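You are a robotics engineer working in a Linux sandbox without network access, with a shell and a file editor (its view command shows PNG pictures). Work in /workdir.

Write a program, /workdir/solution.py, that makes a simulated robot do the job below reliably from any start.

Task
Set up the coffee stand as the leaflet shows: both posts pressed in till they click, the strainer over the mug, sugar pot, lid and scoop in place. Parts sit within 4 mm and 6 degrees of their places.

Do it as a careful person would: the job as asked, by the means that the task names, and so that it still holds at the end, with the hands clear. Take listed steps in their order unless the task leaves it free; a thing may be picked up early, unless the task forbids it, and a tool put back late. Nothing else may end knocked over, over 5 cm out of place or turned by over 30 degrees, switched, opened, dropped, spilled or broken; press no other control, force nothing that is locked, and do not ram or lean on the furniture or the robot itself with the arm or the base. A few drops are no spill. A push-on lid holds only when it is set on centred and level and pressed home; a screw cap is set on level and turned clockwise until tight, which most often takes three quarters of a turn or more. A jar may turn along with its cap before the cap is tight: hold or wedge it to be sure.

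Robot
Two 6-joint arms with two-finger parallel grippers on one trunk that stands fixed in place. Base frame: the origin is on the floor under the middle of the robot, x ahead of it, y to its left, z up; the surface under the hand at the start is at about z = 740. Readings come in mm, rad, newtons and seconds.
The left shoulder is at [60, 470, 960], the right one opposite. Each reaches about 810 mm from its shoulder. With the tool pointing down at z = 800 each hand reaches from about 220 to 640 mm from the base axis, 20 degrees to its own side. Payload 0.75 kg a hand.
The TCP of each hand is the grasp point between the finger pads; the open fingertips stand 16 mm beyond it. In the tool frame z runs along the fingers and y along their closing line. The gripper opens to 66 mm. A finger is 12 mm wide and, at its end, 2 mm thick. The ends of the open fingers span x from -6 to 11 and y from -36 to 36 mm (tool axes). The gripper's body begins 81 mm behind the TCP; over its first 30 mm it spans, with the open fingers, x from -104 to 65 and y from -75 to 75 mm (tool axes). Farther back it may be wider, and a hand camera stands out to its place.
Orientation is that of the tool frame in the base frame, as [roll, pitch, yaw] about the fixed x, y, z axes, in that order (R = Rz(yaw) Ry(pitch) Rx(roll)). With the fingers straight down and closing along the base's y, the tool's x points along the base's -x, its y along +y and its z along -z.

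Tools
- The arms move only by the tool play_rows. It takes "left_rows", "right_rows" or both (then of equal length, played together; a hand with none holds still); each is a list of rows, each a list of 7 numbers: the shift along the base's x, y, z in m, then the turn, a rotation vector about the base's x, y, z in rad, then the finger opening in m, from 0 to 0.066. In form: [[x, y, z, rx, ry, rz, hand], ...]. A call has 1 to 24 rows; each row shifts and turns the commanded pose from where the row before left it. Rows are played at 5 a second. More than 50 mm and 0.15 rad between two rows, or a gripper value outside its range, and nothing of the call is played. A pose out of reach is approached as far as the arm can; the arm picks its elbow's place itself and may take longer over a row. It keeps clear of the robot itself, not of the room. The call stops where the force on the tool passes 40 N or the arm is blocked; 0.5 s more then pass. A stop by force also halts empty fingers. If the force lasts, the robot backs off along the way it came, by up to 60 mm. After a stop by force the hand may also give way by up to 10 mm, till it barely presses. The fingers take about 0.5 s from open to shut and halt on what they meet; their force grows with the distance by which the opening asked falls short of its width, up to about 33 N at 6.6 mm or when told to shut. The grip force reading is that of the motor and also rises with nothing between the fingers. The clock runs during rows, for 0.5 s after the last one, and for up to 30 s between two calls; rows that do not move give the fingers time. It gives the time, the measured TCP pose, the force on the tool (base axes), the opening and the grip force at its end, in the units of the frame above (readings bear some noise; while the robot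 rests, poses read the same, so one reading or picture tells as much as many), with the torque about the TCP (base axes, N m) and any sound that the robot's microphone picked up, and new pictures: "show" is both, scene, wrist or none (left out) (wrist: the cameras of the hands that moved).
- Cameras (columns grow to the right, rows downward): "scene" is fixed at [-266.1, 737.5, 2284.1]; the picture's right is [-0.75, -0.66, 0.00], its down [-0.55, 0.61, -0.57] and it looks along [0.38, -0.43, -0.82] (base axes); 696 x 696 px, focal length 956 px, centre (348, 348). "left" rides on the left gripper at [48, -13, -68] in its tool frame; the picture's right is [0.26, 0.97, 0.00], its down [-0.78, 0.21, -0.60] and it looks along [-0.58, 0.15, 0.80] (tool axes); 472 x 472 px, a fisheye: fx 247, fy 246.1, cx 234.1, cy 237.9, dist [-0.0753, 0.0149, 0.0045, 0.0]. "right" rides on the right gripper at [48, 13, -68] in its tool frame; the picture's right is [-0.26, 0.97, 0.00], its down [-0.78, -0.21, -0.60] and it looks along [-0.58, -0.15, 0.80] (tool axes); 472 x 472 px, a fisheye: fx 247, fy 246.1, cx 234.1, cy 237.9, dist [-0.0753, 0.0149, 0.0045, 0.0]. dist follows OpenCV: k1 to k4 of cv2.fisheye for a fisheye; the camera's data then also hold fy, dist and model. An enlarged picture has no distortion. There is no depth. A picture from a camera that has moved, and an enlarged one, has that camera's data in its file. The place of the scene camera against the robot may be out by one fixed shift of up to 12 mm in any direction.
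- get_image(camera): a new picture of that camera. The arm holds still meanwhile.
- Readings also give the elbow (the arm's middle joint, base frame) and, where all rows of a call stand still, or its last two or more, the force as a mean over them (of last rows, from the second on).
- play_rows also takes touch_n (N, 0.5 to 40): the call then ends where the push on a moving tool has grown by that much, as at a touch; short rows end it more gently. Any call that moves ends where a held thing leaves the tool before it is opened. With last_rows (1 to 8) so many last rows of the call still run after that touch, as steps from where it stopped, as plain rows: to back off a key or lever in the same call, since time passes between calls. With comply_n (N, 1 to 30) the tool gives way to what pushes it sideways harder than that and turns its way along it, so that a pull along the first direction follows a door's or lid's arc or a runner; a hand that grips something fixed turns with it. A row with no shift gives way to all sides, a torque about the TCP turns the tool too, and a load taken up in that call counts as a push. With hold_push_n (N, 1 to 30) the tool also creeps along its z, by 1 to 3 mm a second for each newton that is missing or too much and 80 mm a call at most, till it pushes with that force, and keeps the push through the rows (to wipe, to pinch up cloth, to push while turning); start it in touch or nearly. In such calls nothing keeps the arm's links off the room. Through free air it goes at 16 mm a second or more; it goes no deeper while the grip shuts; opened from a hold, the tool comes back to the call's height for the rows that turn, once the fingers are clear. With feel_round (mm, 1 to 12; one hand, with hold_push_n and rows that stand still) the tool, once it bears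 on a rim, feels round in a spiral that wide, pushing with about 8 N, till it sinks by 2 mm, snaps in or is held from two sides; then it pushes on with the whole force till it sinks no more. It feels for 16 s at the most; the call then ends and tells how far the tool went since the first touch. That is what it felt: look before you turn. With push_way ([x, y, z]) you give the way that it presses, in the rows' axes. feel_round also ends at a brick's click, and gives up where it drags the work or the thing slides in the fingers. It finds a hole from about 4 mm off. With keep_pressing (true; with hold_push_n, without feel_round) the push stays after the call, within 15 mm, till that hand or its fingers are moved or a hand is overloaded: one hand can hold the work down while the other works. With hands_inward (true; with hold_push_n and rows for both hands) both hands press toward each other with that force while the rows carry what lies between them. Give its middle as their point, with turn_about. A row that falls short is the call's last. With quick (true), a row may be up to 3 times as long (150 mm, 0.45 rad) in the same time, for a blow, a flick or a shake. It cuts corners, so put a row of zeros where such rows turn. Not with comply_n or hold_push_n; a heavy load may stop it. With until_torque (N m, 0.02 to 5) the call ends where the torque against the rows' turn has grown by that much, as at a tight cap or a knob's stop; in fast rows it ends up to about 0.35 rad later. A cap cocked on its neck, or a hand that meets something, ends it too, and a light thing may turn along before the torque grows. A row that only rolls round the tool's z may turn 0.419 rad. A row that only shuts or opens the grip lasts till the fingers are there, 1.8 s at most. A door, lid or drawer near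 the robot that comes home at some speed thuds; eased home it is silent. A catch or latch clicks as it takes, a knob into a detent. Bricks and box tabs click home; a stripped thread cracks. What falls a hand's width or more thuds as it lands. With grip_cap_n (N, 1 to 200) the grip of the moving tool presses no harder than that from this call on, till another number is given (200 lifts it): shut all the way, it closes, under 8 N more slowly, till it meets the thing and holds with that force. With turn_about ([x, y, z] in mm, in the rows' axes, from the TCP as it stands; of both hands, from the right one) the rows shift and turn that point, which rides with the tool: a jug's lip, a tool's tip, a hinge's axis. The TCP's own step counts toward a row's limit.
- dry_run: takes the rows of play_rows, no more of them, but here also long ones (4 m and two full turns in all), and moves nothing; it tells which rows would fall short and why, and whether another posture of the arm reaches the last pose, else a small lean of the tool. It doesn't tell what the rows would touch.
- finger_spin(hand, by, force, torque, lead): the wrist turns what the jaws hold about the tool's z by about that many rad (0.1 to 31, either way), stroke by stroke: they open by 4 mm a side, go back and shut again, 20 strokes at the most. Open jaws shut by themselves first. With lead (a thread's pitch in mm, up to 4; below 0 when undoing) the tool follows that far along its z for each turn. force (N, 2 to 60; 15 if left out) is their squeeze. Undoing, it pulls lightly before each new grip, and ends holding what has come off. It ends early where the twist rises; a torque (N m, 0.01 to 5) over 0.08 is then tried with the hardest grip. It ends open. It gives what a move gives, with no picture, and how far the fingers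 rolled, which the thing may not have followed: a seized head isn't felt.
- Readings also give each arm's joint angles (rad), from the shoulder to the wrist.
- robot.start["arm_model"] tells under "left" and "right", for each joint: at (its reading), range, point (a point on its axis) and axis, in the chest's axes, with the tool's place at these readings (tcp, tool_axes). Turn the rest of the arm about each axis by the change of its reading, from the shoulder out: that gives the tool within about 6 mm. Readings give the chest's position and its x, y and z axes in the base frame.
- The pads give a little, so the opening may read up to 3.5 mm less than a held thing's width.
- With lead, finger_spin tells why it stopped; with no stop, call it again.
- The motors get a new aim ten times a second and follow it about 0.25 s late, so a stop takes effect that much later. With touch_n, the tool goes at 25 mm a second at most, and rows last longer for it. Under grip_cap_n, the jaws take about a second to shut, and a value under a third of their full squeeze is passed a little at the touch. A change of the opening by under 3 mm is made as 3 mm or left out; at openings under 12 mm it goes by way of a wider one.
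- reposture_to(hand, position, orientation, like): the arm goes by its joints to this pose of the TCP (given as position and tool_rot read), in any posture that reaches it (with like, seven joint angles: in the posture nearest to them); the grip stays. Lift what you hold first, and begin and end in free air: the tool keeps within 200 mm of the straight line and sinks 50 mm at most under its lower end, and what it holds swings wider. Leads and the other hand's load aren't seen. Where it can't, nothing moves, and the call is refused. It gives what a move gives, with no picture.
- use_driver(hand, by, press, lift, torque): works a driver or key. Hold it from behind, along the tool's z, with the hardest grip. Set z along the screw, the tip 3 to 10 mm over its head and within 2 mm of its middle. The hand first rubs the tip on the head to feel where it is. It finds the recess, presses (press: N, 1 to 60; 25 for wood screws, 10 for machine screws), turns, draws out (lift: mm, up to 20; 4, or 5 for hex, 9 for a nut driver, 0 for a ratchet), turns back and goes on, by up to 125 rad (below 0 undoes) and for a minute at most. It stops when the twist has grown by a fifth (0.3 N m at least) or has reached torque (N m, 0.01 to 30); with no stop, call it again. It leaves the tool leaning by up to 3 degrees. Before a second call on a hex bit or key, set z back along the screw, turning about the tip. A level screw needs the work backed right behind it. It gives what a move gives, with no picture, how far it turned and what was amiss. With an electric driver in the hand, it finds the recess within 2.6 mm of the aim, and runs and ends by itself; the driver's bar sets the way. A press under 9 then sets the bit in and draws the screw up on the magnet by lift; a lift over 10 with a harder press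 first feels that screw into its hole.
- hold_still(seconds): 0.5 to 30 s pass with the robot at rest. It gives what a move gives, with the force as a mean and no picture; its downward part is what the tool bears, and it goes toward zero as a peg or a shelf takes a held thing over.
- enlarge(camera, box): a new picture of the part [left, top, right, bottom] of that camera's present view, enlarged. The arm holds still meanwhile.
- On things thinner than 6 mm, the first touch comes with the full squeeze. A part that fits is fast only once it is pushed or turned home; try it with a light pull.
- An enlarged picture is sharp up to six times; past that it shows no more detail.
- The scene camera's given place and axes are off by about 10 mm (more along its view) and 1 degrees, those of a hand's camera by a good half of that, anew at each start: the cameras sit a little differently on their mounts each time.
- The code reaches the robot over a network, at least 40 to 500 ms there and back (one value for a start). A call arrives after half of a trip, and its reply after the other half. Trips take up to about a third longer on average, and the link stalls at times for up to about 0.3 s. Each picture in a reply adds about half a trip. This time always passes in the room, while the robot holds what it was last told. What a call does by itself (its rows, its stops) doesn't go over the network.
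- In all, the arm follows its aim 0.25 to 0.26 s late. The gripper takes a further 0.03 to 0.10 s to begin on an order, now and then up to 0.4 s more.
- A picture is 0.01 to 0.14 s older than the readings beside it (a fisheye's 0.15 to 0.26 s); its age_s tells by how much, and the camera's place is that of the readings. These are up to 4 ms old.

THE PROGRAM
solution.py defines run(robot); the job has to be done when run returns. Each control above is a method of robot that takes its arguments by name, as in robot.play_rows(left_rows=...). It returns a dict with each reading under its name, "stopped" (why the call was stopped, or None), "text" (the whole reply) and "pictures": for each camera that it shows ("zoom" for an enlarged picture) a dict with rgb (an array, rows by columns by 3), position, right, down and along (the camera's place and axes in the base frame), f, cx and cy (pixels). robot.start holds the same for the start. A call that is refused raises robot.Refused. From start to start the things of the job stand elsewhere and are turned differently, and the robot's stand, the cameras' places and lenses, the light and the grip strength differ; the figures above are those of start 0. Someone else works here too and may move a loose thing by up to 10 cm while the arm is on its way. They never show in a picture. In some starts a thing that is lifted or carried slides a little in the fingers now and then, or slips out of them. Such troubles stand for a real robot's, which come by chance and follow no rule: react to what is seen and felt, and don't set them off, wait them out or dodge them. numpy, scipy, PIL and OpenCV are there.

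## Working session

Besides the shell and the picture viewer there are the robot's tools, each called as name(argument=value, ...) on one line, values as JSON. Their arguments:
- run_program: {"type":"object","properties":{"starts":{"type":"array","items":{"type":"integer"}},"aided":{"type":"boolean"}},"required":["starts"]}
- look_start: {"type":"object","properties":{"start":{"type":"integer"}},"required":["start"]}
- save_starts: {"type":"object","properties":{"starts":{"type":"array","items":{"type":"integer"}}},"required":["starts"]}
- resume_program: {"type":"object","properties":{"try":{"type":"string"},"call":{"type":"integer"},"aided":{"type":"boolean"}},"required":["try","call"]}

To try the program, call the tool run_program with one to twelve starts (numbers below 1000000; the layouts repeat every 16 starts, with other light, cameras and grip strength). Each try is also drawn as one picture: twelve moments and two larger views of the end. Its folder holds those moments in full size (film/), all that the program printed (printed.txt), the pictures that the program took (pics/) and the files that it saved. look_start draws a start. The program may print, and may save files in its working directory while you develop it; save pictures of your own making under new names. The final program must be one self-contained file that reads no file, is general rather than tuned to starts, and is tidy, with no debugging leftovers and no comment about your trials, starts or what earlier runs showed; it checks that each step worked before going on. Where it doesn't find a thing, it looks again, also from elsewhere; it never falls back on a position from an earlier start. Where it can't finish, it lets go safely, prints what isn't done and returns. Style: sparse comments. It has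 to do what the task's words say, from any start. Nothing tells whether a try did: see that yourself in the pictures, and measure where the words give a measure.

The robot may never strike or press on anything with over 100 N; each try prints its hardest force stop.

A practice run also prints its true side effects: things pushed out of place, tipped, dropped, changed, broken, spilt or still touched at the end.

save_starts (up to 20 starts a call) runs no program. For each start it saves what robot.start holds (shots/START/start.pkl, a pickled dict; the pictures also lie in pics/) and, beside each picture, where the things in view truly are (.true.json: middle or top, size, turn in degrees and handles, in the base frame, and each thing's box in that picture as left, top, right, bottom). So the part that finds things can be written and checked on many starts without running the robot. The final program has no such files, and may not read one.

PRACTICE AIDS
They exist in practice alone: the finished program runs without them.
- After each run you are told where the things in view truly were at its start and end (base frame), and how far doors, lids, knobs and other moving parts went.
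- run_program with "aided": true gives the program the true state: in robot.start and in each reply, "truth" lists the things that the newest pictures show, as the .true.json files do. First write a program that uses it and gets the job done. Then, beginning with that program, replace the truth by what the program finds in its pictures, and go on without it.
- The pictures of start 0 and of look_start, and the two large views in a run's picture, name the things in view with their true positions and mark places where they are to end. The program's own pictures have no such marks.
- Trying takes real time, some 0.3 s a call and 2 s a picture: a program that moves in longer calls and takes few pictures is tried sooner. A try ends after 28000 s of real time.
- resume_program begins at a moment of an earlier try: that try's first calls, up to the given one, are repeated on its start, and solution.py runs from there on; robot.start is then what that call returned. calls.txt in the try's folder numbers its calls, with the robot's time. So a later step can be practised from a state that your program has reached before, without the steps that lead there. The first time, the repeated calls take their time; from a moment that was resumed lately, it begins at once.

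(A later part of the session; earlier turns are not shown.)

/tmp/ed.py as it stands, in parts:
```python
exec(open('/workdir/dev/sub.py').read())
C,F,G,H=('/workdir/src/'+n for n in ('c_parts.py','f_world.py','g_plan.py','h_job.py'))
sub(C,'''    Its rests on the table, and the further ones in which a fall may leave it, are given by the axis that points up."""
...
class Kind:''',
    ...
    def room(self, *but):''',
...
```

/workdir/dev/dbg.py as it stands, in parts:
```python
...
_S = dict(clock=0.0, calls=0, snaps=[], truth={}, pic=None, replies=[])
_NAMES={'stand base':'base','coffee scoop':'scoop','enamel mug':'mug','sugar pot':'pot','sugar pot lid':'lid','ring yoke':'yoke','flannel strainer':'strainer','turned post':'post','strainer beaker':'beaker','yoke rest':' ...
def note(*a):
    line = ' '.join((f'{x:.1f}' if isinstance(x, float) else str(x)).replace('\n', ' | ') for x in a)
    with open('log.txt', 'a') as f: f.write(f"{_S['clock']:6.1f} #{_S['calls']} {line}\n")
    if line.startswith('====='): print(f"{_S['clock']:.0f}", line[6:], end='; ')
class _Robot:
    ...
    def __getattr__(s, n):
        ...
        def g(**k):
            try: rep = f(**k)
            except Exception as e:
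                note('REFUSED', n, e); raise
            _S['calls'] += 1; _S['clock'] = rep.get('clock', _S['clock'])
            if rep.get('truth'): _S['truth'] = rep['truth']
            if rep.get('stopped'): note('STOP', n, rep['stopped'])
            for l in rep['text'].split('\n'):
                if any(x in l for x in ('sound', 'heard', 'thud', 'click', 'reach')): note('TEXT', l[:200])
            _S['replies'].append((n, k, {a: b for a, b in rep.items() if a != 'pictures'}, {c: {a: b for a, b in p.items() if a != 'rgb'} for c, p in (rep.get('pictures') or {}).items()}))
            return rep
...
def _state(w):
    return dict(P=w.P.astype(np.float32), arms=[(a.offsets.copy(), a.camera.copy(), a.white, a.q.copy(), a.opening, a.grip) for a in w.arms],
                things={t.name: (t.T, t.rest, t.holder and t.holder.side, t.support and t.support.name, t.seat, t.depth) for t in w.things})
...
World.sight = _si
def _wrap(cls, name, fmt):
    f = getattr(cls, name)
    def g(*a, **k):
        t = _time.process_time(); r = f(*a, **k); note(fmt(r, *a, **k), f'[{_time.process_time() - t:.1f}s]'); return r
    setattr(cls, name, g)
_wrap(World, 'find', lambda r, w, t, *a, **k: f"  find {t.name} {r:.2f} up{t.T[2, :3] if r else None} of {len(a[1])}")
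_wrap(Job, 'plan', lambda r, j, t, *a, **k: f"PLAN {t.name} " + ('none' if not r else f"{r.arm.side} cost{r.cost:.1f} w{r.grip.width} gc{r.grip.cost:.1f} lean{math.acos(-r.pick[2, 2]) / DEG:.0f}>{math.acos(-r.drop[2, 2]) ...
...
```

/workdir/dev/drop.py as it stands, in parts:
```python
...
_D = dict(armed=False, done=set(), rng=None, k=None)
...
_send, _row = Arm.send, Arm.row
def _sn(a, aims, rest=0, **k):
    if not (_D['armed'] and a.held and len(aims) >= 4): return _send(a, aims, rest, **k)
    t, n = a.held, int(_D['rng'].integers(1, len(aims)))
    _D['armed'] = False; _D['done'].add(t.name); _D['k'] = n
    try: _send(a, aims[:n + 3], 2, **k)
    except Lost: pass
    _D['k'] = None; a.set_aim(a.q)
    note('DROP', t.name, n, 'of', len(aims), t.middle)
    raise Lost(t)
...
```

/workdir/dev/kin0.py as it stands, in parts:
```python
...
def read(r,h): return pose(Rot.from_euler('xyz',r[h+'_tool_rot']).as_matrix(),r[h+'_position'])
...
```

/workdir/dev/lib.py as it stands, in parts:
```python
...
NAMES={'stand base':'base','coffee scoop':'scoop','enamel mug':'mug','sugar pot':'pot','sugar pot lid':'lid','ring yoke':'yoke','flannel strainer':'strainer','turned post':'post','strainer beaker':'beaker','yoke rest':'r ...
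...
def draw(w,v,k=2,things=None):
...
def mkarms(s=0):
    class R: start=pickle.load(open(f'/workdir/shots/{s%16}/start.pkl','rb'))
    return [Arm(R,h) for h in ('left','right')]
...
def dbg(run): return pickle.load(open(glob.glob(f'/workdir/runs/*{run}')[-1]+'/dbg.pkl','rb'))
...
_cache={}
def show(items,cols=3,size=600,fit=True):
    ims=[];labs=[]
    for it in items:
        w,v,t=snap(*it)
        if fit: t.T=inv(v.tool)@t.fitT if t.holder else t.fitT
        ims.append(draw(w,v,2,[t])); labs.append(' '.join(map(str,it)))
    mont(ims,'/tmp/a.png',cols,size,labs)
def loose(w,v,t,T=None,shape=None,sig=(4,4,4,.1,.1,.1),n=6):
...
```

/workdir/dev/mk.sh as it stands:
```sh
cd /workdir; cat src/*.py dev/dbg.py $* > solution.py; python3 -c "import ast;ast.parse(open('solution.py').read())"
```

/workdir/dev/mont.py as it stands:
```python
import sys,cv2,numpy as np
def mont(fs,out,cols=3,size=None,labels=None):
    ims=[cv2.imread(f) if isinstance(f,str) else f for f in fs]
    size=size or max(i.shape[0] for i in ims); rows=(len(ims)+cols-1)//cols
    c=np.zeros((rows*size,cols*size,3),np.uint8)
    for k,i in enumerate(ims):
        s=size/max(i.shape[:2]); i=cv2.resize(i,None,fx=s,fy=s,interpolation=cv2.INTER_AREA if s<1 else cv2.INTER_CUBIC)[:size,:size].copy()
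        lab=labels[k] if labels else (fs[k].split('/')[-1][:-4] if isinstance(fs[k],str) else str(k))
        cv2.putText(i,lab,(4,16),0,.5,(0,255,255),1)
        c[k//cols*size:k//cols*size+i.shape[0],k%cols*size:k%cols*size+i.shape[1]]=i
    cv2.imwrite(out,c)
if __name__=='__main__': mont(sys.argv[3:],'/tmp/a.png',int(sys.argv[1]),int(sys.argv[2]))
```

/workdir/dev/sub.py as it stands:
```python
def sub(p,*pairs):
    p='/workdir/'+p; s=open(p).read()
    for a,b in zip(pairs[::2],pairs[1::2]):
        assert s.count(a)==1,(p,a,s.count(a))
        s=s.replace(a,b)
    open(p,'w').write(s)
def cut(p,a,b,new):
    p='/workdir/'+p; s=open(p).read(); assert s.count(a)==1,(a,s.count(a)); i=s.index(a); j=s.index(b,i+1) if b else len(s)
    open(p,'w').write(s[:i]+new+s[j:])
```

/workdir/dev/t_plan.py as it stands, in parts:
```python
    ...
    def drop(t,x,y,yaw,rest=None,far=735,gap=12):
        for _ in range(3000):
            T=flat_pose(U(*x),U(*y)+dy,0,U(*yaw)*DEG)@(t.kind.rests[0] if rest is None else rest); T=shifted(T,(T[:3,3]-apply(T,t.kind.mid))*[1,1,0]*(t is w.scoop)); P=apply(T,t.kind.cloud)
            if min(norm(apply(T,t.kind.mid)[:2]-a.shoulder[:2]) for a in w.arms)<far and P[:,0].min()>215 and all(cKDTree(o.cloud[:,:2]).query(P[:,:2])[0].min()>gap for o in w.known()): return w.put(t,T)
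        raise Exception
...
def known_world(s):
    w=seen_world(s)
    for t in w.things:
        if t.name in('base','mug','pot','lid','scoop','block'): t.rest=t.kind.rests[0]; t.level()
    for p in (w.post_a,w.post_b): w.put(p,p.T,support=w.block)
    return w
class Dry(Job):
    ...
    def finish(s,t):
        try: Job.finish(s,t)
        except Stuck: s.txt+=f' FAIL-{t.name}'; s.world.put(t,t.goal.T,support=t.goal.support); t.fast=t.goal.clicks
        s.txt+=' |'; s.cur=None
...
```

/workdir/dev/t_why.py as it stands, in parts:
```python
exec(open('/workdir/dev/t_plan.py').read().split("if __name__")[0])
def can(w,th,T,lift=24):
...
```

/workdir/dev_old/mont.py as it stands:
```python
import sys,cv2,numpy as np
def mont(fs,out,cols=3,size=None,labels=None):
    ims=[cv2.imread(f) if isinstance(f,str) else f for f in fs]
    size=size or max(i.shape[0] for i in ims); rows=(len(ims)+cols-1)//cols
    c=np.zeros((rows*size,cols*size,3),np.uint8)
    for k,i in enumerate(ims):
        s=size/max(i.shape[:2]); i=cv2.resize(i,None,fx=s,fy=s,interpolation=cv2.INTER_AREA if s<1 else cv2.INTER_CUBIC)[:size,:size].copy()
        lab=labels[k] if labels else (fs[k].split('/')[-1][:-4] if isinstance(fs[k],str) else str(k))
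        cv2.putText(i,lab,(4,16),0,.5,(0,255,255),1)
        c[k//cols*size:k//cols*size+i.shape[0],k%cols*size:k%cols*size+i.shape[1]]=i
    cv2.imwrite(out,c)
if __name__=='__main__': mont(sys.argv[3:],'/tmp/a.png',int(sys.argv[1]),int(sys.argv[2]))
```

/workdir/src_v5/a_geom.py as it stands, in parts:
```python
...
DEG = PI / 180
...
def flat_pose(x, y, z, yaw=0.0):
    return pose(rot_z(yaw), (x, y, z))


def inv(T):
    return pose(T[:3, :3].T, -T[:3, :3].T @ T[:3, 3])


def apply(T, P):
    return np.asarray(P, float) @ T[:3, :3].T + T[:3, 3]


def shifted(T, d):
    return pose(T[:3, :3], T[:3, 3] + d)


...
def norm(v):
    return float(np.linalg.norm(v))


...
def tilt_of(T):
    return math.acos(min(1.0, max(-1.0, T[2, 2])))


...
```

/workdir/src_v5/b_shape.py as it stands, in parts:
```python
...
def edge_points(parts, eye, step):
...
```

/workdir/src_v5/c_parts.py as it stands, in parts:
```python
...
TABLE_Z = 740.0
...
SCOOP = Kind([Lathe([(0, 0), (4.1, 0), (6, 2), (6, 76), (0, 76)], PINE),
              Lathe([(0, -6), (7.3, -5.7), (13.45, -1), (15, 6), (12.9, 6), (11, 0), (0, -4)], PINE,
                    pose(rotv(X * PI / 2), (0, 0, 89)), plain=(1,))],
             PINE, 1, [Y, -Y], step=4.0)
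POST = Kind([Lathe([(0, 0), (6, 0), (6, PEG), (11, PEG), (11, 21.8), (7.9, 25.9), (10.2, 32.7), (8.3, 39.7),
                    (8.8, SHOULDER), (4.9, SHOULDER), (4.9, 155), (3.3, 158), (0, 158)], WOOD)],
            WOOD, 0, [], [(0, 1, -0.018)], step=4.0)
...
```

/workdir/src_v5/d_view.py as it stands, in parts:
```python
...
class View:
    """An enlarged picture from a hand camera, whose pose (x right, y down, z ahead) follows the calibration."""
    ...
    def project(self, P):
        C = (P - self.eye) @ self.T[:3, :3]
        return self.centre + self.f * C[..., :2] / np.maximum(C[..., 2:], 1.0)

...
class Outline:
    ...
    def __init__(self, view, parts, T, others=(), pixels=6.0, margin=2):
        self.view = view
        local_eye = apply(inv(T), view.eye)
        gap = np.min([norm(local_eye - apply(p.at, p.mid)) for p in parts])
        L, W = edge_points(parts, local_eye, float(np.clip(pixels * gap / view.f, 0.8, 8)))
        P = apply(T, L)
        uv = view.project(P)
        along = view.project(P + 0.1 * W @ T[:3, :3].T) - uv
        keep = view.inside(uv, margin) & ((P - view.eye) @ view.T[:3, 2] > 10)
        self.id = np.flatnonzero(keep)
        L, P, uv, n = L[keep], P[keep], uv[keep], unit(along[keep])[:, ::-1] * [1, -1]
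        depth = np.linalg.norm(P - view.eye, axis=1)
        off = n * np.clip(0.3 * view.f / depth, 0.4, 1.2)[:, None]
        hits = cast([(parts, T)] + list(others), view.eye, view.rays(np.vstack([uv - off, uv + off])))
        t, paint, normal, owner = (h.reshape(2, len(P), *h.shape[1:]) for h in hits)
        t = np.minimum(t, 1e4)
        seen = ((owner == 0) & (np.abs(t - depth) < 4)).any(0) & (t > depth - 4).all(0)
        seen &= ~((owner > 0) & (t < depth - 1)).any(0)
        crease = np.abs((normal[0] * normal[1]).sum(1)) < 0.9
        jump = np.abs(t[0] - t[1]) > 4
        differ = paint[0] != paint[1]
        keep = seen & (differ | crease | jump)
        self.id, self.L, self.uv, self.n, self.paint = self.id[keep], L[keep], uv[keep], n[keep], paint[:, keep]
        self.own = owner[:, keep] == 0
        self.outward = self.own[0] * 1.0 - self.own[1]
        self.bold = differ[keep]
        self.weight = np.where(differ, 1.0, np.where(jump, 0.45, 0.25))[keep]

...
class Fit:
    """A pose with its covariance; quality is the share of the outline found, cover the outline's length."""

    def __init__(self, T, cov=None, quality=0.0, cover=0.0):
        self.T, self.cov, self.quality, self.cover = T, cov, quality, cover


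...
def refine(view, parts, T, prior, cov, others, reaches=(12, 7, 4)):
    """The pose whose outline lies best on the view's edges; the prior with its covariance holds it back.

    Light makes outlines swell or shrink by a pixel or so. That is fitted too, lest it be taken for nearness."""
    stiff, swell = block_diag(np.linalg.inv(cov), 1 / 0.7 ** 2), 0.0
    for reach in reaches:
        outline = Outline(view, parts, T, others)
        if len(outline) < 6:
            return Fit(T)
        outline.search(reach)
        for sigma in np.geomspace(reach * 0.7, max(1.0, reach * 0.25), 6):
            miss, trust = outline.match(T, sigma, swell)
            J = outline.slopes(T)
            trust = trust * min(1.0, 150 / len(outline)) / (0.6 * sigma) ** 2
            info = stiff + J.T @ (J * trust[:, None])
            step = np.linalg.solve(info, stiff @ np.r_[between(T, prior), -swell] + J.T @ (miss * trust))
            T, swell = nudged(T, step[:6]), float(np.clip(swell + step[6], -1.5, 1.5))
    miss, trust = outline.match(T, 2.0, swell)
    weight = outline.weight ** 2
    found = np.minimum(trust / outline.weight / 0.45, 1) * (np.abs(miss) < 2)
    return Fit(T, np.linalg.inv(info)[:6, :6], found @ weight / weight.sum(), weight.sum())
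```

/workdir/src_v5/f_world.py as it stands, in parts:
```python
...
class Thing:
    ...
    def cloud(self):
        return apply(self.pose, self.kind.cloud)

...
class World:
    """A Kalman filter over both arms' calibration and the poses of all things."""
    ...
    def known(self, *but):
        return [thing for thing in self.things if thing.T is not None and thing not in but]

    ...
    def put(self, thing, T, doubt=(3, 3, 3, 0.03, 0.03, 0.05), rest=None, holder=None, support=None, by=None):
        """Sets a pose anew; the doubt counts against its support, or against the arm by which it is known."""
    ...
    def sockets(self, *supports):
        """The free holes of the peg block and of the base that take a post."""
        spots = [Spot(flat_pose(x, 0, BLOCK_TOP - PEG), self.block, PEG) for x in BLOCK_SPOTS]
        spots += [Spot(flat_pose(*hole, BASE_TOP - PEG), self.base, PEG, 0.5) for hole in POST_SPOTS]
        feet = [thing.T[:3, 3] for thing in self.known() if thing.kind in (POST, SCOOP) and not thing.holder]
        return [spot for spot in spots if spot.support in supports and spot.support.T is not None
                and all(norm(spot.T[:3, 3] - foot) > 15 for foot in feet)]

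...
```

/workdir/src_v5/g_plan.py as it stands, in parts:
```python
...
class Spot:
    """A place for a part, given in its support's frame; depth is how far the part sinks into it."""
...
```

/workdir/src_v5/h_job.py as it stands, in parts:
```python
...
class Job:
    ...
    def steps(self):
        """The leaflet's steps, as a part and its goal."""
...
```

```bash
cd /workdir; export OMP_NUM_THREADS=1 OPENBLAS_NUM_THREADS=1; sed -i "s#'/workdir/src/'+n#'src/'+n#" /tmp/ed.py; python3 /tmp/ed.py && cat > dev/t_fall.py <<'E'
import sys
_a=sys.argv; __name__='x'; exec(open('/workdir/dev/t_plan.py').read())
def fallen(s,name,k):
    w=known_world(s%16); j=Dry(w); rng=np.random.default_rng(s); t0=time.time()
    place=j.place
    def pl(t,leg):
        place(t,leg)
        if not t.holder and not t.support and any(abs(t.T[2,:3]@b[2,:3])>.9999 for b in t.kind.brinks):
            r=t.kind.rests[0] if t.kind.rests else t.kind.falls[rng.integers(2)]; m=t.middle; T=flat_pose(0,0,0,rng.uniform(0,6.3))@r
            w.put(t,shifted(T,(m-apply(T,t.kind.mid))*[1,1,0]),rest=r if t.kind.rests else None); j.txt+='~'
    j.place=pl
    for t,g in j.steps():
        t.goal=g
        if t.name.startswith(name): break
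        w.put(t,g.T,support=g.support); t.fast=g.clicks; t.depth=g.depth
    a,b=t.middle,g.T[:3,3]; room=w.room(t); tree=cKDTree(room.points[:,:2])
    for _ in range(3000):
        r=t.kind.falls[k%len(t.kind.falls)] if t.kind.falls else t.kind.rests[0]
        T=flat_pose(0,0,0,rng.uniform(0,6.3))@r; p=a+(b-a)*rng.uniform(0,1.2)+rng.normal(size=3)*50
        T=shifted(T,(p-apply(T,t.kind.mid))*[1,1,0])
        if tree.query(apply(T,t.kind.cloud)[:,:2])[0].min()>1 and p[0]>230: break
    w.put(t,T); t.astray=True; t.depth=0; gap=tree.query(t.cloud[:,:2])[0].min()
    j.finish(t); print(s,name,k,f'{time.time()-t0:.0f}s',t.T is not None and p[:2].round(),f'gap{gap:.0f}',j.txt,flush=True)
for name,k in eval(_a[1]):
    for s in eval(_a[2]): fallen(s,name,k)
E
(python3 dev/t_fall.py "[('lid',0),('strainer',2),('mug',2)]" "range(12)" > /tmp/f0 2>&1 & python3 dev/t_fall.py "[('strainer',0),('post',0),('mug',0),('pot',0)]" "range(10)" > /tmp/f1 2>&1; wait); cat /tmp/f0 /tmp/f1
```

```text
Still running in the background as job /tmp/bash_jobs.1000/f2ce7ff646b5 (pid 6454).
```

```bash
cat /tmp/f0 /tmp/f1
```

```text
0 lid 0 16s [ 393. -201.] gap87  lid:3.9 R42>40tf~ R0 |
1 lid 0 30s [473. -71.] gap21  lid:9.9 R7tf R46>35tf~ R20 |
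2 lid 0 18s [ 370. -303.] gap123  lid:3.9 R35>47tf~ R10 |
3 lid 0 36s [ 489. -134.] gap57  lid:10.0 R7tf R35>47tf~ R10 |
4 lid 0 39s [342.  17.] gap27  lid:9.9 R7tf R35>46tf~ L0 |
5 lid 0 17s [ 471. -260.] gap114  lid:5.2 R29>53tf~ R20 |
6 lid 0 14s [328. -64.] gap97  lid:4.1 L45>40tf~ L41 |
7 lid 0 31s [545. -53.] gap27  lid:10.2 R23tf R46>35tf~ R41 |
8 lid 0 16s [300.  52.] gap30  lid:4.7 L45>40tf~ L10 |
9 lid 0 53s [ 300. -190.] gap81  lid:10.0 R7tf R42>40tf~ R28 |
10 lid 0 22s [ 546. -124.] gap32  lid:4.0 R36>46tf~ L28 |
11 lid 0 118s [566. -41.] gap9  posta:6.0 L55 RAKE[-13.0, 49.0]bl lid:11.2 L35tf R36>46tf~ L0 |
0 strainer 2 17s [ 479. -142.] gap22  stra:10.7 R16tf R35>67tf~ R12>56*be R10 |
1 strainer 2 9s [399. -74.] gap16  stra:5.1 R24>81tf~ R48>60* |
2 strainer 2 11s [ 406. -115.] gap8  FAIL-strainer |
3 strainer 2 8s [ 497. -118.] gap57  stra:5.5 R45>57tf~ R21>55* |
4 strainer 2 15s [486. -76.] gap20  stra:11.5 R16tf R40>62tf~ L37>41*yo L28 |
5 strainer 2 11s [ 619. -162.] gap7  FAIL-strainer |
6 strainer 2 6s [ 435. -108.] gap9  stra:4.5 R40>62tf~ R12>56* |
7 strainer 2 20s [ 737. -215.] gap8  FAIL-strainer |
8 strainer 2 19s [ 455. -195.] gap30  stra:12.8 R6!tf R35>67tf~ R21>44* |
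9 strainer 2 12s [ 460. -151.] gap29  stra:12.0 R21tf R35>67tf~ R23>41* |
10 strainer 2 18s [445.  11.] gap28  stra:11.4 L21tf R35>67tf~ R22>47*be L41 |
11 strainer 2 7s [586.  23.] gap66  stra:5.8 L34>68tf~ R10>60*be L46 |
0 mug 2 4s [473.  44.] gap41  mug:11.3 L46>50tf L49>41 |
1 mug 2 5s [ 404. -121.] gap65  mug:15.9 R0tf L51>41tf L45>51 |
2 mug 2 2s [ 347. -176.] gap59  mug:11.3 R46>50tf R39>51 |
3 mug 2 2s [ 428. -146.] gap71  mug:11.2 R51>46tf R37>62 |
4 mug 2 5s [554. -17.] gap10  mug:19.8 L41tf R46tf R37>62 |
5 mug 2 4s [412.   5.] gap62  mug:13.4 R51>41tf R49>46t L35 |
6 mug 2 2s [ 396. -202.] gap41  mug:12.5 R51>41tf L39>51 |
0 strainer 0 3s [ 479. -142.] gap35  stra:4.2 R21>68* |
1 strainer 0 1s [ 562. -102.] gap41  stra:5.9 R48>71* |
2 strainer 0 1s [ 479. -204.] gap16  stra:3.5 R21>44* |
3 strainer 0 3s [ 497. -118.] gap35  stra:9.6 R16*tf R23>41* |
4 strainer 0 3s [486. -76.] gap27  stra:8.5 R23>41*be L48 |
5 strainer 0 0s [489. 117.] gap27  stra:3.2 R37>41* |
6 strainer 0 3s [ 435. -108.] gap14  stra:15.8 R26*tf R29>40*be R36 |
7 strainer 0 2s [ 737. -215.] gap3  stra:8.0 R31>56*yo L41 |
8 strainer 0 1s [ 455. -195.] gap38  stra:4.7 R12>56* |
9 strainer 0 1s [ 460. -151.] gap25  stra:5.7 R23>41*be R20 |
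0 post 0 6s [457.  84.] gap8  postb:7.8 L1tf L36>55 |
1 post 0 1s [431. 163.] gap52  postb:2.4 L42>49 |
2 post 0 12s [569.  55.] gap13  posta:8.7 L30>90!bl L20 |
3 post 0 0s [524. 165.] gap18  postb:2.3 L31>62 |
4 post 0 20s [678. 207.] gap10  postb:1.2 L35ba posta:11.4 L31>13*tf L36>55 |
5 post 0 0s [510. 153.] gap33  postb:2.4 L29>62 |
6 post 0 1s [530. 318.] gap6  posta:2.9 L42>49 |
7 post 0 0s [ 514. -110.] gap50  postb:3.0 R23>70 |
8 post 0 17s [692. 134.] gap44  FAIL-post_b |
9 post 0 52s [618. 169.] gap3  postb:0.0 L10bl posta:11.1 L23>11*tf L36>55 |
0 mug 0 4s [473.  44.] gap40  mug:2.6 L55>35 |
1 mug 0 5s [ 404. -121.] gap59  mug:6.7 R18>75ba L0 |
2 mug 0 2s [ 347. -176.] gap64  mug:3.8 R28>62 |
3 mug 0 3s [ 428. -146.] gap53  mug:5.6 R44>46ba L10 |
4 mug 0 15s [667.  21.] gap3  FAIL-mug |
5 mug 0 6s [412.   5.] gap67  mug:11.1 R10tf L40>51t L41 |
6 mug 0 2s [ 396. -202.] gap34  mug:5.8 R29>62t L28 |
7 mug 0 0s [ 450. -324.] gap170  mug:2.2 R40>51 |
8 mug 0 4s [ 646. -323.] gap63  mug:7.6 R23tf R39>51 |
9 mug 0 7s [ 357. -162.] gap82  mug:9.9 R10tf R44>46t R20 |
0 pot 0 32s [ 611. -233.] gap10  postb:4.6 L10ba R20 RAKE[-0.0, -36.0]ba pot:7.9 R10!tf R28>62 |
1 pot 0 0s [ 440. -145.] gap86  pot:1.4 R45 |
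2 pot 0 0s [ 447. -396.] gap67  pot:1.2 R39>51 |
3 pot 0 1s [ 445. -240.] gap72  pot:1.8 R43>51 |
4 pot 0 40s [574. -98.] gap24  posta:6.5 L20ba R41 RAKE[-64.0, 17.0]ba pot:7.4 R20>0tf R39>51 |
5 pot 0 5s [ 492. -165.] gap14  pot:6.1 R0tf R39>51 |
6 pot 0 0s [337.  77.] gap63  pot:3.0 L52>41 |
7 pot 0 0s [ 387. -129.] gap147  pot:3.3 R47 |
8 pot 0 0s [259.   8.] gap27  pot:1.2 L39>51 |
9 pot 0 7s [ 680. -307.] gap48  stra:0.5 R15be pot:7.8 R18tf R39>51 |
```

```bash
cd /workdir; export OMP_NUM_THREADS=1 OPENBLAS_NUM_THREADS=1; tail -5 /tmp/f0; cat > /tmp/ed.py <<'E'
exec(open('/workdir/dev/sub.py').read())
sub('dev/dbg.py','''def _wrap(cls, name, fmt):''','''_consider = Inquiry.consider
def _co(q, views, close):
    t0 = _time.process_time(); t = q.thing
    _S.setdefault('inq', []).append(dict(name=t.name, state=_state(q.world), close=close, guess=q.guess, last=t.last and t.last.T, truth=views[0].truth,
        spots=[(s.T, s.support.name, s.depth) for s in q.spots], views=[(v.call, v.arm.side, v.q, v.opening, v.f, v.centre) for v in views]))
    r = _consider(q, views, close)
    tr = [(x['centre'], x['tilt']) for x in views[0].truth if _NAMES.get(x['name']) == t.name.split('_')[0]]
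    note(f"  INQ{len(_S['inq']) - 1} {t.name} {'close' if close else 'wide'} p{views[0].call}", *[f"{m:.2f}{np.round(v, 2).tolist()}{apply(g[0], t.kind.mid).round()}t{tilt_of(g[0]) / DEG:.0f}" for m, v, g in q.results[:2]], 'true', tr, f'[{_time.process_time() - t0:.0f}s]')
    return r
Inquiry.consider = _co
def _wrap(cls, name, fmt):''',
'''_wrap(World, 'find', lambda r, w, t, *a, **k: f"  find {t.name} {r:.2f} up{t.T[2, :3] if r else None} of {len(a[1])}")''',
'''_wrap(World, 'find', lambda r, w, t, *a, **k: f"  find {t.name} {r}")''',
'''            _S['calls'] += 1;''','''            if _S['calls'] > globals().get('MAXCALLS', 1100): raise RuntimeError('too many calls')
            _S['calls'] += 1;''')
sub('dev/drop.py','''    if not (_D['armed'] and a.held and len(aims) >= 4): return _send(a, aims, rest, **k)
    t, n = a.held, int(_D['rng'].integers(1, len(aims)))''','''    if not (_D['armed'] and a.held and len(aims) >= 2 and _D['rng'].random() < (0.6 if len(aims) > 5 else 0.4)): return _send(a, aims, rest, **k)
    t, n = a.held, int(_D['rng'].integers(1, len(aims)))''')
E
python3 /tmp/ed.py; cat >> dev/lib.py <<'E'
def restore(st):
    arms=mkarms(); w=World(arms); w.P=st['P'].astype(float)
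    for a,x in zip(arms,st['arms']): a.offsets,a.camera,a.white,a.q,a.opening,a.grip=x
    for t in w.things:
        t.T,t.rest,h,sup,t.seat,t.depth=st['things'][t.name]; t.holder=h and arms[h=='right']; t.support=sup and getattr(w,sup)
        if h: t.holder.held=t
    return w
def load(run):
    run=glob.glob(f'/workdir/runs/*{run}')[-1]
    if run not in _cache: _cache[run]=pickle.load(open(run+'/dbg.pkl','rb'))
    return run,_cache[run]
def oldview(w,run,call,side,q,op,f,c):
    run,S=load(run); a=w.arms[side=='right']; keep=a.q,a.opening; a.q,a.opening=q,op
    v=View(dict(f=f,cx=c[0],cy=c[1],rgb=cv2.imread(sorted(glob.glob(f'{run}/pics/*_zoom.png'),key=lambda f:int(f.split('/')[-1].split('_')[0]))[sum(x[0]=='enlarge' for x in S['replies'][:call])-1])[:,:,::-1].copy()),a); a.q,a.opening=keep
    return v
def inq(run,k):
    r=load(run)[1]['inq'][k]; w=restore(r['state']); t=getattr(w,r['name']); t.last=r['last'] is not None and Spot(r['last']) or None; t.astray=True
    q=Inquiry(w,t,[Spot(inv(getattr(w,n).T)@T,getattr(w,n),d) for T,n,d in r['spots']]); q.guess=r['guess']
    q.truth=[x for x in r['truth'] if NAMES.get(x['name'])==t.name.split('_')[0]]
    return q,[oldview(w,run,*v) for v in r['views']],r['close']
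def showguess(q,views,T):
    q.world.put(q.thing,T); ims=[draw(q.world,v,2,[q.thing]) for v in views]; q.thing.T=None; return ims
E
cat > /tmp/s.py <<'E'
exec(open('/workdir/dev/lib.py').read())
# smoke test on old pictures
for run,name,calls in (('015_start0','mug',[41]),('015_start0','post_b',[271]),('015_start9','mug',[46,52]),('015_start6','mug',[43,47]),('015_start7','post_b',[267,271]),('015_start6','post_a',[368]),('015_start7','strainer',[623])):
    S=load(run)[1]; sn=[next(s for s in S['snaps'] if s[0]==c) for c in calls]; w=restore(sn[0][7]); t=getattr(w,name); t.T=None; t.support=None
    vs=[oldview(w,run,s[0],*s[2:7]) for s in sn][::-1]; q=Inquiry(w,t,w.sockets(w.base,w.block) if t.kind is POST else []); t0=time.time()
    v=q.consider(vs,len(vs)>1); print(run,name,f'{time.time()-t0:.0f}s',*[f"\n    {m:.2f}{np.round(v, 2).tolist()}{apply(g[0], t.kind.mid).round()}t{tilt_of(g[0]) / DEG:.0f}" for m, v, g in q.results[:3]])
    q.conclude(vs); print('  ->',t.middle,t.rest is not None,t.depth,t.support and t.support.name)
E
python3 /tmp/s.py
```

```text
7 mug 2 2s [ 450. -324.] gap189  mug:10.5 R46>50tf R40>51 |
8 mug 2 19s [ 589. -160.] gap12  FAIL-mug |
9 mug 2 4s [ 357. -162.] gap88  mug:12.3 R46tf R49>41t R20 |
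10 mug 2 2s [360. 181.] gap43  mug:10.7 L51>41tf L49>41 |
11 mug 2 4s [501.  95.] gap9  mug:12.2 L46tf R40>51t L0 |
015_start0 mug 2s 
    0.38[0.38][447.  26. 768.]t175 
    0.31[0.31][459.  24. 767.]t177 
    0.30[0.3][461.  26. 767.]t177
  -> [447.09  25.51 767.77] False 14.058946826045826 None
015_start0 post_b 1s 
    0.45[0.45][362.  24. 752.]t90 
    0.43[0.43][353.  20. 773.]t85 
    0.39[0.39][361.  26. 760.]t95
  -> [361.5   23.87 752.82] False 59.042328289043894 None
015_start9 mug 10s 
    0.38[0.48, 0.18][ 461. -178.  768.]t0 
    0.38[0.48, 0.17][ 461. -178.  768.]t0 
    0.36[0.79, -0.07][ 459. -179.  768.]t175
  -> [ 460.75 -178.07  768.06] True -0.0 None
015_start6 mug 17s 
    0.48[0.65, 0.21][ 495. -378.  770.]t1 
    0.45[0.59, 0.21][ 512. -383.  769.]t0 
    0.45[0.61, 0.18][ 511. -386.  769.]t0
  -> [ 494.93 -378.05  768.21] True -0.0 None
015_start7 post_b 4s 
    0.70[0.76, 0.63][688. 423. 758.]t88 
    0.69[0.74, 0.65][688. 423. 758.]t88 
    0.64[0.68, 0.6][688. 421. 750.]t92
  -> [688.35 422.97 758.51] False 17.897100363372715 None
015_start6 post_a 1s 
    0.69[0.64][587. 316. 827.]t0 
    0.42[0.42][601. 308. 804.]t66 
    0.32[0.42][619. 297. 758.]t107
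  -> [587.48 315.64 827.02] False 14.0 block
015_start7 strainer 1s 
    1.00[1.0][625. -78. 772.]t175 
    0.92[0.92][636. -59. 772.]t174 
    0.56[0.63][586. -58. 770.]t175
  -> [624.91 -77.67 771.83] False -0.0 None
```

```bash
cd /workdir; export OMP_NUM_THREADS=1 OPENBLAS_NUM_THREADS=1; cat > /tmp/s.py <<'E'
exec(open('/workdir/dev/lib.py').read())
ims=[];labs=[]
for run,name,calls in (('015_start0','mug',[41]),('015_start9','mug',[46,52]),('015_start6','mug',[43,47]),('015_start0','post_b',[271])):
    S=load(run)[1]; sn=[next(s for s in S['snaps'] if s[0]==c) for c in calls]; w=restore(sn[0][7]); t=getattr(w,name); t.T=None; t.support=None
    vs=[oldview(w,run,s[0],*s[2:7]) for s in sn][::-1]; q=Inquiry(w,t,[])
    v=q.consider(vs,len(vs)>1); T=q.guess[0]
    for v in vs:
        w.put(t,T); im=draw(w,v,3,[t]); u=(v.project(t.middle)*3).astype(int); r=int(min(700,3*v.f*(t.kind.radius+25)/norm(t.middle-v.eye))); im=cv2.copyMakeBorder(im,r,r,r,r,0); ims.append(im[max(0,u[1]):u[1]+2*r,max(0,u[0]):u[0]+2*r]); labs.append(run)
mont(ims,'/tmp/a.png',3,450,labs)
E
python3 /tmp/s.py
```

```text
(no output)
```

View /tmp/a.png

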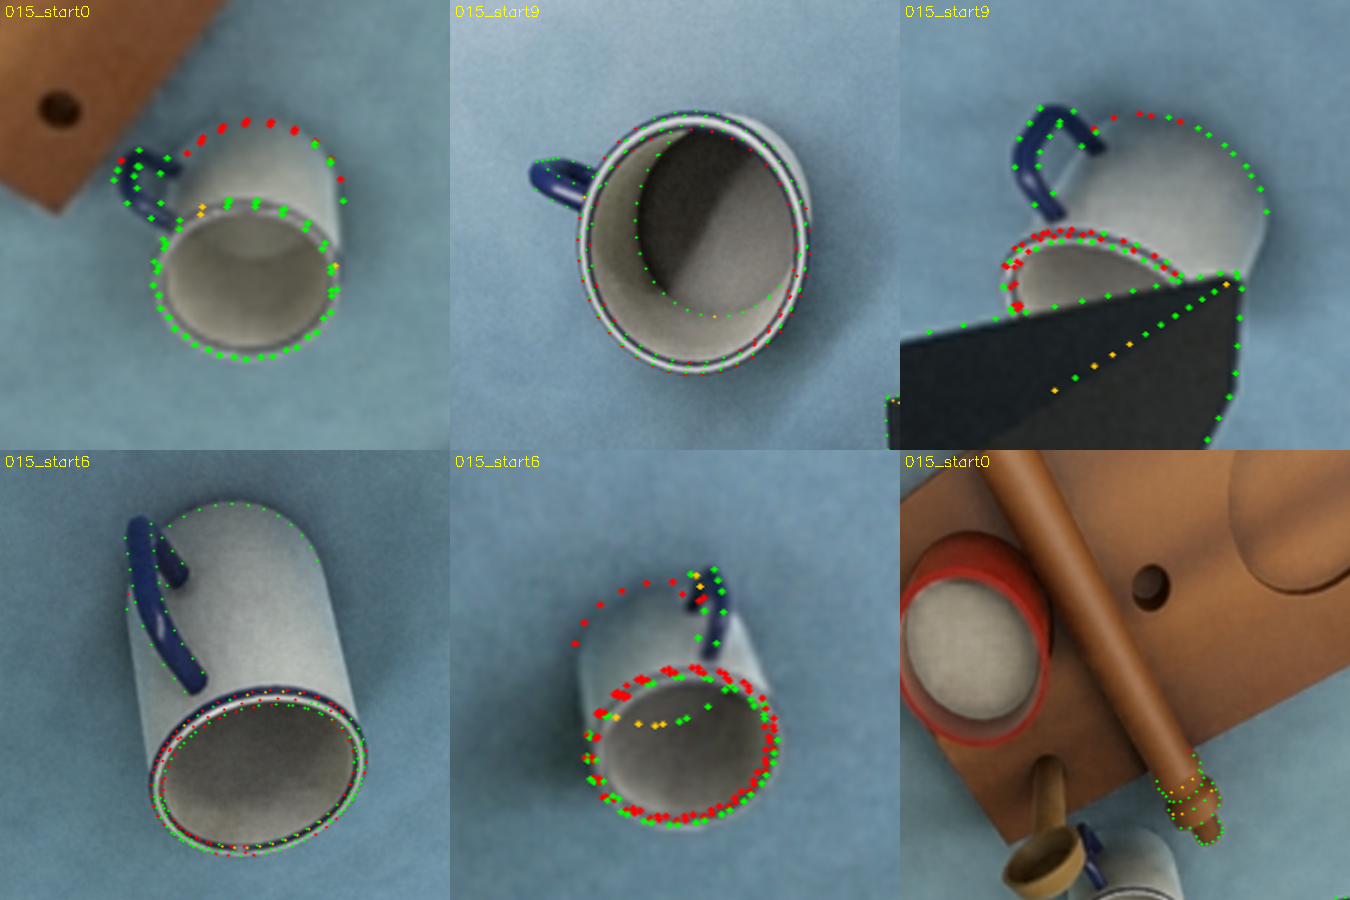

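```bash
cd /workdir; export OMP_NUM_THREADS=1 OPENBLAS_NUM_THREADS=1; cat > /tmp/ed.py <<'E'
exec(open('/workdir/dev/sub.py').read())
sub('src/d_view.py','''        L, W = edge_points(parts, local_eye, float(np.clip(pixels * gap / view.f, 0.8, 8)))
''','''        self.step = float(np.clip(pixels * gap / view.f, 0.8, 8))
        L, W = edge_points(parts, local_eye, self.step)
''','''    """A pose with its covariance; quality is the share of the outline found, cover the outline's length."""

    def __init__(self, T, cov=None, quality=0.0, cover=0.0):
        self.T, self.cov, self.quality, self.cover = T, cov, quality, cover
''','''    """A pose with its covariance. Quality is the share of the outline found; that has cover points and a length in mm."""

    def __init__(self, T, cov=None, quality=0.0, cover=0.0, step=0.0):
        self.T, self.cov, self.quality, self.cover, self.length = T, cov, quality, cover, cover * step
''','found @ weight / weight.sum(), weight.sum())','found @ weight / weight.sum(), weight.sum(), outline.step)')
sub('src/f_world.py','''                votes[view] = (fit.quality - 0.35 - surprise / 150) * min(1.0, fit.cover / 60) + 0.5 * self.colour_gain(view)
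            T, sunk = thing.T, max(0.0, TABLE_Z - 4 - thing.cloud[:, 2].min())
        likely = self.spot_at(T) is not None or self.rest_at(T) is not None
        return np.mean(list(votes.values())) + 0.05 * likely - sunk / 50, list(votes.values()), (T, guess[1])
''','''                edges = (fit.quality - 0.3 - surprise / 200) * fit.length / (5 * thing.kind.radius)
                votes[view] = edges + 0.5 * self.colour_gain(view)
            T = thing.T
        credit = 0.07 if self.spot_at(T) else 0.07 * (self.rest_at(T) is not None) - self.share_sunk(T)
        return np.mean(list(votes.values())) + credit, list(votes.values()), (T, guess[1])
''','''    def colour_gain(self''','''    def share_sunk(self, T):
        """How much of the thing would be within the table, the base or the peg block."""
        P = apply(T, self.thing.kind.cloud)
        sunk = P[:, 2] < TABLE_Z - 4
        for solid in {self.world.base, self.world.block}.intersection(self.world.known()):
            Q = apply(inv(solid.T), P)
            sunk |= (np.abs(Q - solid.kind.mid) < np.ptp(solid.kind.hull, axis=0) / 2 - 3).all(1)
        return sunk.mean()

    def colour_gain(self''')
E
python3 /tmp/ed.py; cat > /tmp/s.py <<'E'
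exec(open('/workdir/dev/lib.py').read())
for run,name,calls in (('015_start0','mug',[41]),('015_start0','post_b',[271]),('015_start9','mug',[46,52]),('015_start9','mug',[52]),('015_start6','mug',[43,47]),('015_start7','post_b',[267,271]),('015_start6','post_a',[368]),('015_start7','strainer',[623]),('015_start0','lid',[158]),('015_start6','scoop',[307,309]),('015_start9','post_b',[292])):
    S=load(run)[1]; sn=[next(s for s in S['snaps'] if s[0]==c) for c in calls]; w=restore(sn[0][7]); t=getattr(w,name); t.T=None; t.support=None
    vs=[oldview(w,run,s[0],*s[2:7]) for s in sn][::-1]; q=Inquiry(w,t,w.sockets(w.base,w.block) if t.kind in (POST,SCOOP) else []); t0=time.time()
    v=q.consider(vs,len(vs)>1 or calls==[52]); print(run,name,f'{time.time()-t0:.0f}s',*[f"  {m:.2f}{np.round(v, 2).tolist()}{apply(g[0], t.kind.mid).round()}t{tilt_of(g[0]) / DEG:.0f}" for m, v, g in q.results[:4]])
    q.conclude(vs); print('  ->',t.middle,t.rest is not None,t.depth,t.support and t.support.name)
E
python3 /tmp/s.py
```

```text
015_start0 mug 2s   1.22[1.15][445.  26. 768.]t0   0.98[0.91][461.  27. 768.]t0   0.88[0.81][462.  31. 768.]t0   0.77[0.77][447.  26. 768.]t175
  -> [445.14  26.12 767.94] True 0.0 None
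015_start0 post_b 1s   0.50[0.5][353.  20. 773.]t85   0.17[0.45][361.  26. 760.]t95   0.11[0.04][332.  24. 829.]t3   0.07[0.0][616. 362. 827.]t0
  -> [351.37  18.17 771.88] False 32.06098235338425 None
015_start9 mug 10s   1.11[1.39, 0.68][ 461. -178.  768.]t0   1.10[1.38, 0.68][ 461. -178.  768.]t0   0.82[1.11, 0.38][ 479. -175.  768.]t0   0.78[1.14, 0.27][ 466. -185.  768.]t0
  -> [ 460.75 -178.07  768.06] True -0.0 None
015_start9 mug 11s   1.47[1.4][ 460. -178.  768.]t0   1.44[1.37][ 460. -178.  767.]t0   1.26[1.19][ 467. -185.  768.]t0   1.25[1.18][ 472. -185.  768.]t0
  -> [ 460.41 -177.68  767.9 ] True -0.0 None
015_start6 mug 19s   1.73[2.24, 1.08][ 495. -378.  770.]t1   1.47[1.98, 0.83][ 511. -386.  770.]t0   1.45[1.95, 0.81][ 511. -386.  769.]t0   1.44[1.96, 0.79][ 504. -391.  769.]t0
  -> [ 494.93 -378.05  768.21] True -0.0 None
015_start7 post_b 5s   0.74[0.77, 0.78][688. 423. 758.]t88   0.73[0.79, 0.77][688. 423. 758.]t88   0.72[0.68, 0.8][687. 423. 759.]t89   0.69[0.64, 0.77][687. 423. 760.]t89
  -> [688.2  423.   759.06] False 16.682730527266926 None
015_start6 post_a 1s   0.79[0.72][587. 316. 827.]t0   0.50[0.5][601. 308. 804.]t66   0.42[0.52][619. 297. 758.]t107   0.27[0.27][620. 210. 772.]t100
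  -> [587.48 315.64 827.02] False 14.0 block
015_start7 strainer 1s   1.56[1.56][625. -78. 772.]t175   1.20[1.2][636. -59. 772.]t174   0.92[0.95][586. -58. 770.]t175   0.65[0.65][599. -36. 770.]t76
  -> [624.91 -77.67 771.83] False -0.0 None
015_start0 lid 1s   0.59[0.59][ 481. -249.  754.]t133   0.57[0.57][ 460. -227.  778.]t130   0.53[0.53][ 481. -254.  753.]t137   0.52[0.52][ 466. -237.  772.]t143
  -> [ 480.68 -249.03  754.16] False 60.0 None
015_start6 scoop 5s   0.19[0.17, 0.07][580. 196. 800.]t0   0.18[0.17, 0.19][573. 212. 789.]t91   0.17[0.14, 0.05][579. 194. 800.]t2   0.10[0.1, -0.04][580. 196. 800.]t0
  -> [579.91 195.5  799.97] False 14.0 block
015_start9 post_b 1s   1.29[1.29][577. 357. 767.]t93   1.05[1.05][565. 345. 789.]t80   0.72[0.84][586. 364. 751.]t91   0.67[0.84][585. 364. 753.]t89
  -> [577.02 357.08 767.29] False 0.0 None
```

run_program(starts=[10,11,13,14], aided=true)

```text
start 10: the program ran to its end; ended at 1047 s after 503 calls; force stops 0; side effects: none; picture: runs/016_start10/film.png
truly, at the start (base frame, mm): stand base middle [564.0, 191.0, 752.0], turned 33.0 degrees; coffee scoop middle [462.0, 450.0, 746.0], turned -10.0 degrees; enamel mug middle [348.0, 171.0, 768.0], turned -124.0 degrees; sugar pot middle [325.0, 2.0, 763.0], turned 47.0 degrees; sugar pot lid middle [562.0, -242.0, 753.0], turned 97.0 degrees; ring yoke middle [296.0, 326.0, 754.0], turned 160.0 degrees; flannel strainer middle [532.0, -7.0, 796.0], turned 7.0 degrees; turned post middle [607.0, 496.0, 827.0], turned -96.0 degrees; turned post middle [601.0, 437.0, 827.0], turned -96.0 degrees; yoke rest middle [361.0, 346.0, 746.0], turned -91.0 degrees; strainer beaker middle [529.0, 17.0, 780.0], turned -63.0 degrees; peg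 block middle [601.0, 437.0, 751.0], turned -96.0 degrees
truly, at the end (base frame, mm): stand base middle [564.0, 192.0, 752.0], turned 33.0 degrees; coffee scoop middle [616.0, 268.0, 800.0], turned 33.0 degrees; enamel mug middle [539.0, 165.0, 786.0], turned 32.0 degrees; sugar pot middle [642.0, 219.0, 781.0], turned -154.0 degrees; sugar pot lid middle [642.0, 219.0, 811.0], turned -103.0 degrees; ring yoke middle [297.0, 326.0, 754.0], turned 159.0 degrees; flannel strainer middle [538.0, -18.0, 796.0], turned 5.0 degrees; turned post middle [485.0, 142.0, 829.0], turned -168.0 degrees; turned post middle [583.0, 204.0, 829.0], turned 157.0 degrees; yoke rest middle [360.0, 346.0, 746.0], turned -91.0 degrees
203 mug; 419 pot; 511 lid; 700 scoop; 818 post_a; 939 post_b; 976 yoke no hand can bring the yoke there; 1000 yoke no hand can bring the yoke there; 1021 yoke no hand can bring the yoke there; Not done: the yoke (no hand can bring the yoke there)
Not done: the strainer (it was not seen in its place)

start 11: the program ran to its end; ended at 911 s after 386 calls; force stops 0; side effects: none; picture: runs/016_start11/film.png
truly, at the start (base frame, mm): stand base middle [473.0, 197.0, 752.0], turned 175.0 degrees; coffee scoop middle [502.0, -41.0, 746.0], turned -144.0 degrees; enamel mug middle [326.0, 7.0, 768.0], turned 13.0 degrees; sugar pot middle [613.0, -190.0, 763.0], turned -88.0 degrees; sugar pot lid middle [651.0, -355.0, 753.0], turned -42.0 degrees; ring yoke middle [369.0, 406.0, 746.0], turned 61.0 degrees; flannel strainer middle [530.0, -160.0, 796.0], turned 0.0 degrees; turned post middle [571.0, 435.0, 827.0], turned -69.0 degrees; turned post middle [593.0, 379.0, 827.0], turned -69.0 degrees; strainer beaker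 middle [530.0, -136.0, 780.0], turned -70.0 degrees; yoke rest middle [465.0, 350.0, 746.0], turned -90.0 degrees; peg block middle [593.0, 379.0, 751.0], turned -69.0 degrees
truly, at the end (base frame, mm): stand base middle [474.0, 197.0, 752.0], turned 175.0 degrees; coffee scoop middle [386.0, 168.0, 800.0], turned 175.0 degrees; enamel mug middle [510.0, 203.0, 786.0], turned 175.0 degrees; sugar pot middle [395.0, 222.0, 781.0], turned 107.0 degrees; sugar pot lid middle [395.0, 221.0, 811.0], turned -145.0 degrees; ring yoke middle [369.0, 406.0, 746.0], turned 61.0 degrees; flannel strainer middle [530.0, -160.0, 796.0], turned 0.0 degrees; turned post middle [957.0, 380.0, 750.0], turned -4.0 degrees; turned post middle [451.0, 199.0, 829.0], turned 39.0 degrees; yoke rest middle [470.0, 351.0, 746.0], turned -85.0 degrees
228 mug; 348 pot; 454 lid; 578 scoop; 621 post_b no hand can bring the post_b there; 822 post_a; 837 post_b no hand can bring the post_b there; 871 post_b no hand can bring the post_b there; Not done: the scoop (it was not seen in its place)
Not done: the post_b (no hand can bring the post_b there)
Not done: the yoke (it was not seen in its place)
Not done: the strainer (it was not seen in its place)

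start 13: the program ran to its end; ended at 939 s after 335 calls; force stops 0; side effects: none; picture: runs/016_start13/film.png
truly, at the start (base frame, mm): stand base middle [591.0, 184.0, 752.0], turned -92.0 degrees; coffee scoop middle [726.0, 435.0, 746.0], turned -172.0 degrees; enamel mug middle [405.0, -96.0, 768.0], turned -145.0 degrees; sugar pot middle [558.0, -189.0, 763.0], turned 157.0 degrees; sugar pot lid middle [571.0, -269.0, 753.0], turned -77.0 degrees; ring yoke middle [309.0, 121.0, 746.0], turned 103.0 degrees; flannel strainer middle [522.0, -63.0, 796.0], turned 3.0 degrees; turned post middle [567.0, 481.0, 827.0], turned -83.0 degrees; turned post middle [574.0, 421.0, 827.0], turned -83.0 degrees; strainer beaker middle [521.0, -39.0, 780.0], turned -67.0 degrees; yoke rest middle [465.0, 400.0, 746.0], turned -90.0 degrees; peg block middle [574.0, 421.0, 751.0], turned -83.0 degrees
truly, at the end (base frame, mm): stand base middle [591.0, 184.0, 752.0], turned -93.0 degrees; coffee scoop middle [655.0, 96.0, 765.0], turned -98.0 degrees; enamel mug middle [520.0, -103.0, 771.0], turned -100.0 degrees; sugar pot middle [570.0, 105.0, 781.0], turned 134.0 degrees; sugar pot lid middle [569.0, 105.0, 811.0], turned 171.0 degrees; ring yoke middle [309.0, 121.0, 746.0], turned 103.0 degrees; flannel strainer middle [522.0, -63.0, 796.0], turned 3.0 degrees; turned post middle [941.0, 392.0, 750.0], turned 164.0 degrees; turned post middle [596.0, 277.0, 829.0], turned 12.0 degrees; yoke rest middle [465.0, 400.0, 746.0], turned -90.0 degrees
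135 mug no hand can bring the mug there; 288 pot; 431 lid; 564 scoop no hand can bring the scoop there; 651 post_b no hand can bring the post_b there; 820 post_a; 833 mug no hand can bring the mug there; 833 scoop no hand can bring the scoop there; 833 post_b no hand can bring the post_b there; 883 mug no hand can bring the mug there; 883 scoop no hand can bring the scoop there; 883 post_b no hand can bring the post_b there; Not done: the mug (no hand can bring the mug there)
Not done: the scoop (no hand can bring the scoop there)
Not done: the post_b (no hand can bring the post_b there)
Not done: the yoke (it was not seen in its place)
Not done: the strainer (it was not seen in its place)

start 14: the program ran to its end; ended at 1086 s after 475 calls; force stops 0; side effects: none; picture: runs/016_start14/film.png
truly, at the start (base frame, mm): stand base middle [449.0, 149.0, 752.0], turned -12.0 degrees; coffee scoop middle [664.0, 436.0, 746.0], turned 171.0 degrees; enamel mug middle [631.0, 136.0, 768.0], turned -16.0 degrees; sugar pot middle [327.0, -13.0, 763.0], turned 117.0 degrees; sugar pot lid middle [424.0, -164.0, 753.0], turned -61.0 degrees; ring yoke middle [306.0, 388.0, 746.0], turned -136.0 degrees; flannel strainer middle [528.0, -33.0, 796.0], turned -56.0 degrees; turned post middle [609.0, 421.0, 827.0], turned -76.0 degrees; turned post middle [623.0, 362.0, 827.0], turned -76.0 degrees; strainer beaker middle [548.0, -20.0, 780.0], turned -126.0 degrees; yoke rest middle [465.0, 400.0, 746.0], turned -90.0 degrees; peg block middle [623.0, 362.0, 751.0], turned -76.0 degrees
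truly, at the end (base frame, mm): stand base middle [448.0, 150.0, 752.0], turned -12.0 degrees; coffee scoop middle [538.0, 168.0, 800.0], turned -13.0 degrees; enamel mug middle [412.0, 148.0, 786.0], turned -12.0 degrees; sugar pot middle [523.0, 116.0, 781.0], turned 139.0 degrees; sugar pot lid middle [523.0, 116.0, 811.0], turned -114.0 degrees; ring yoke middle [414.0, 158.0, 900.0], turned 168.0 degrees; flannel strainer middle [409.0, 135.0, 883.0], turned -12.0 degrees; turned post middle [357.0, 170.0, 829.0], turned -119.0 degrees; turned post middle [471.0, 146.0, 829.0], turned -119.0 degrees; yoke rest middle [468.0, 407.0, 746.0], turned -90.0 degrees
200 mug; 250 pot; 359 lid; 730 scoop; 779 post_b; 808 post_a; 963 yoke; 1053 strainer;
```

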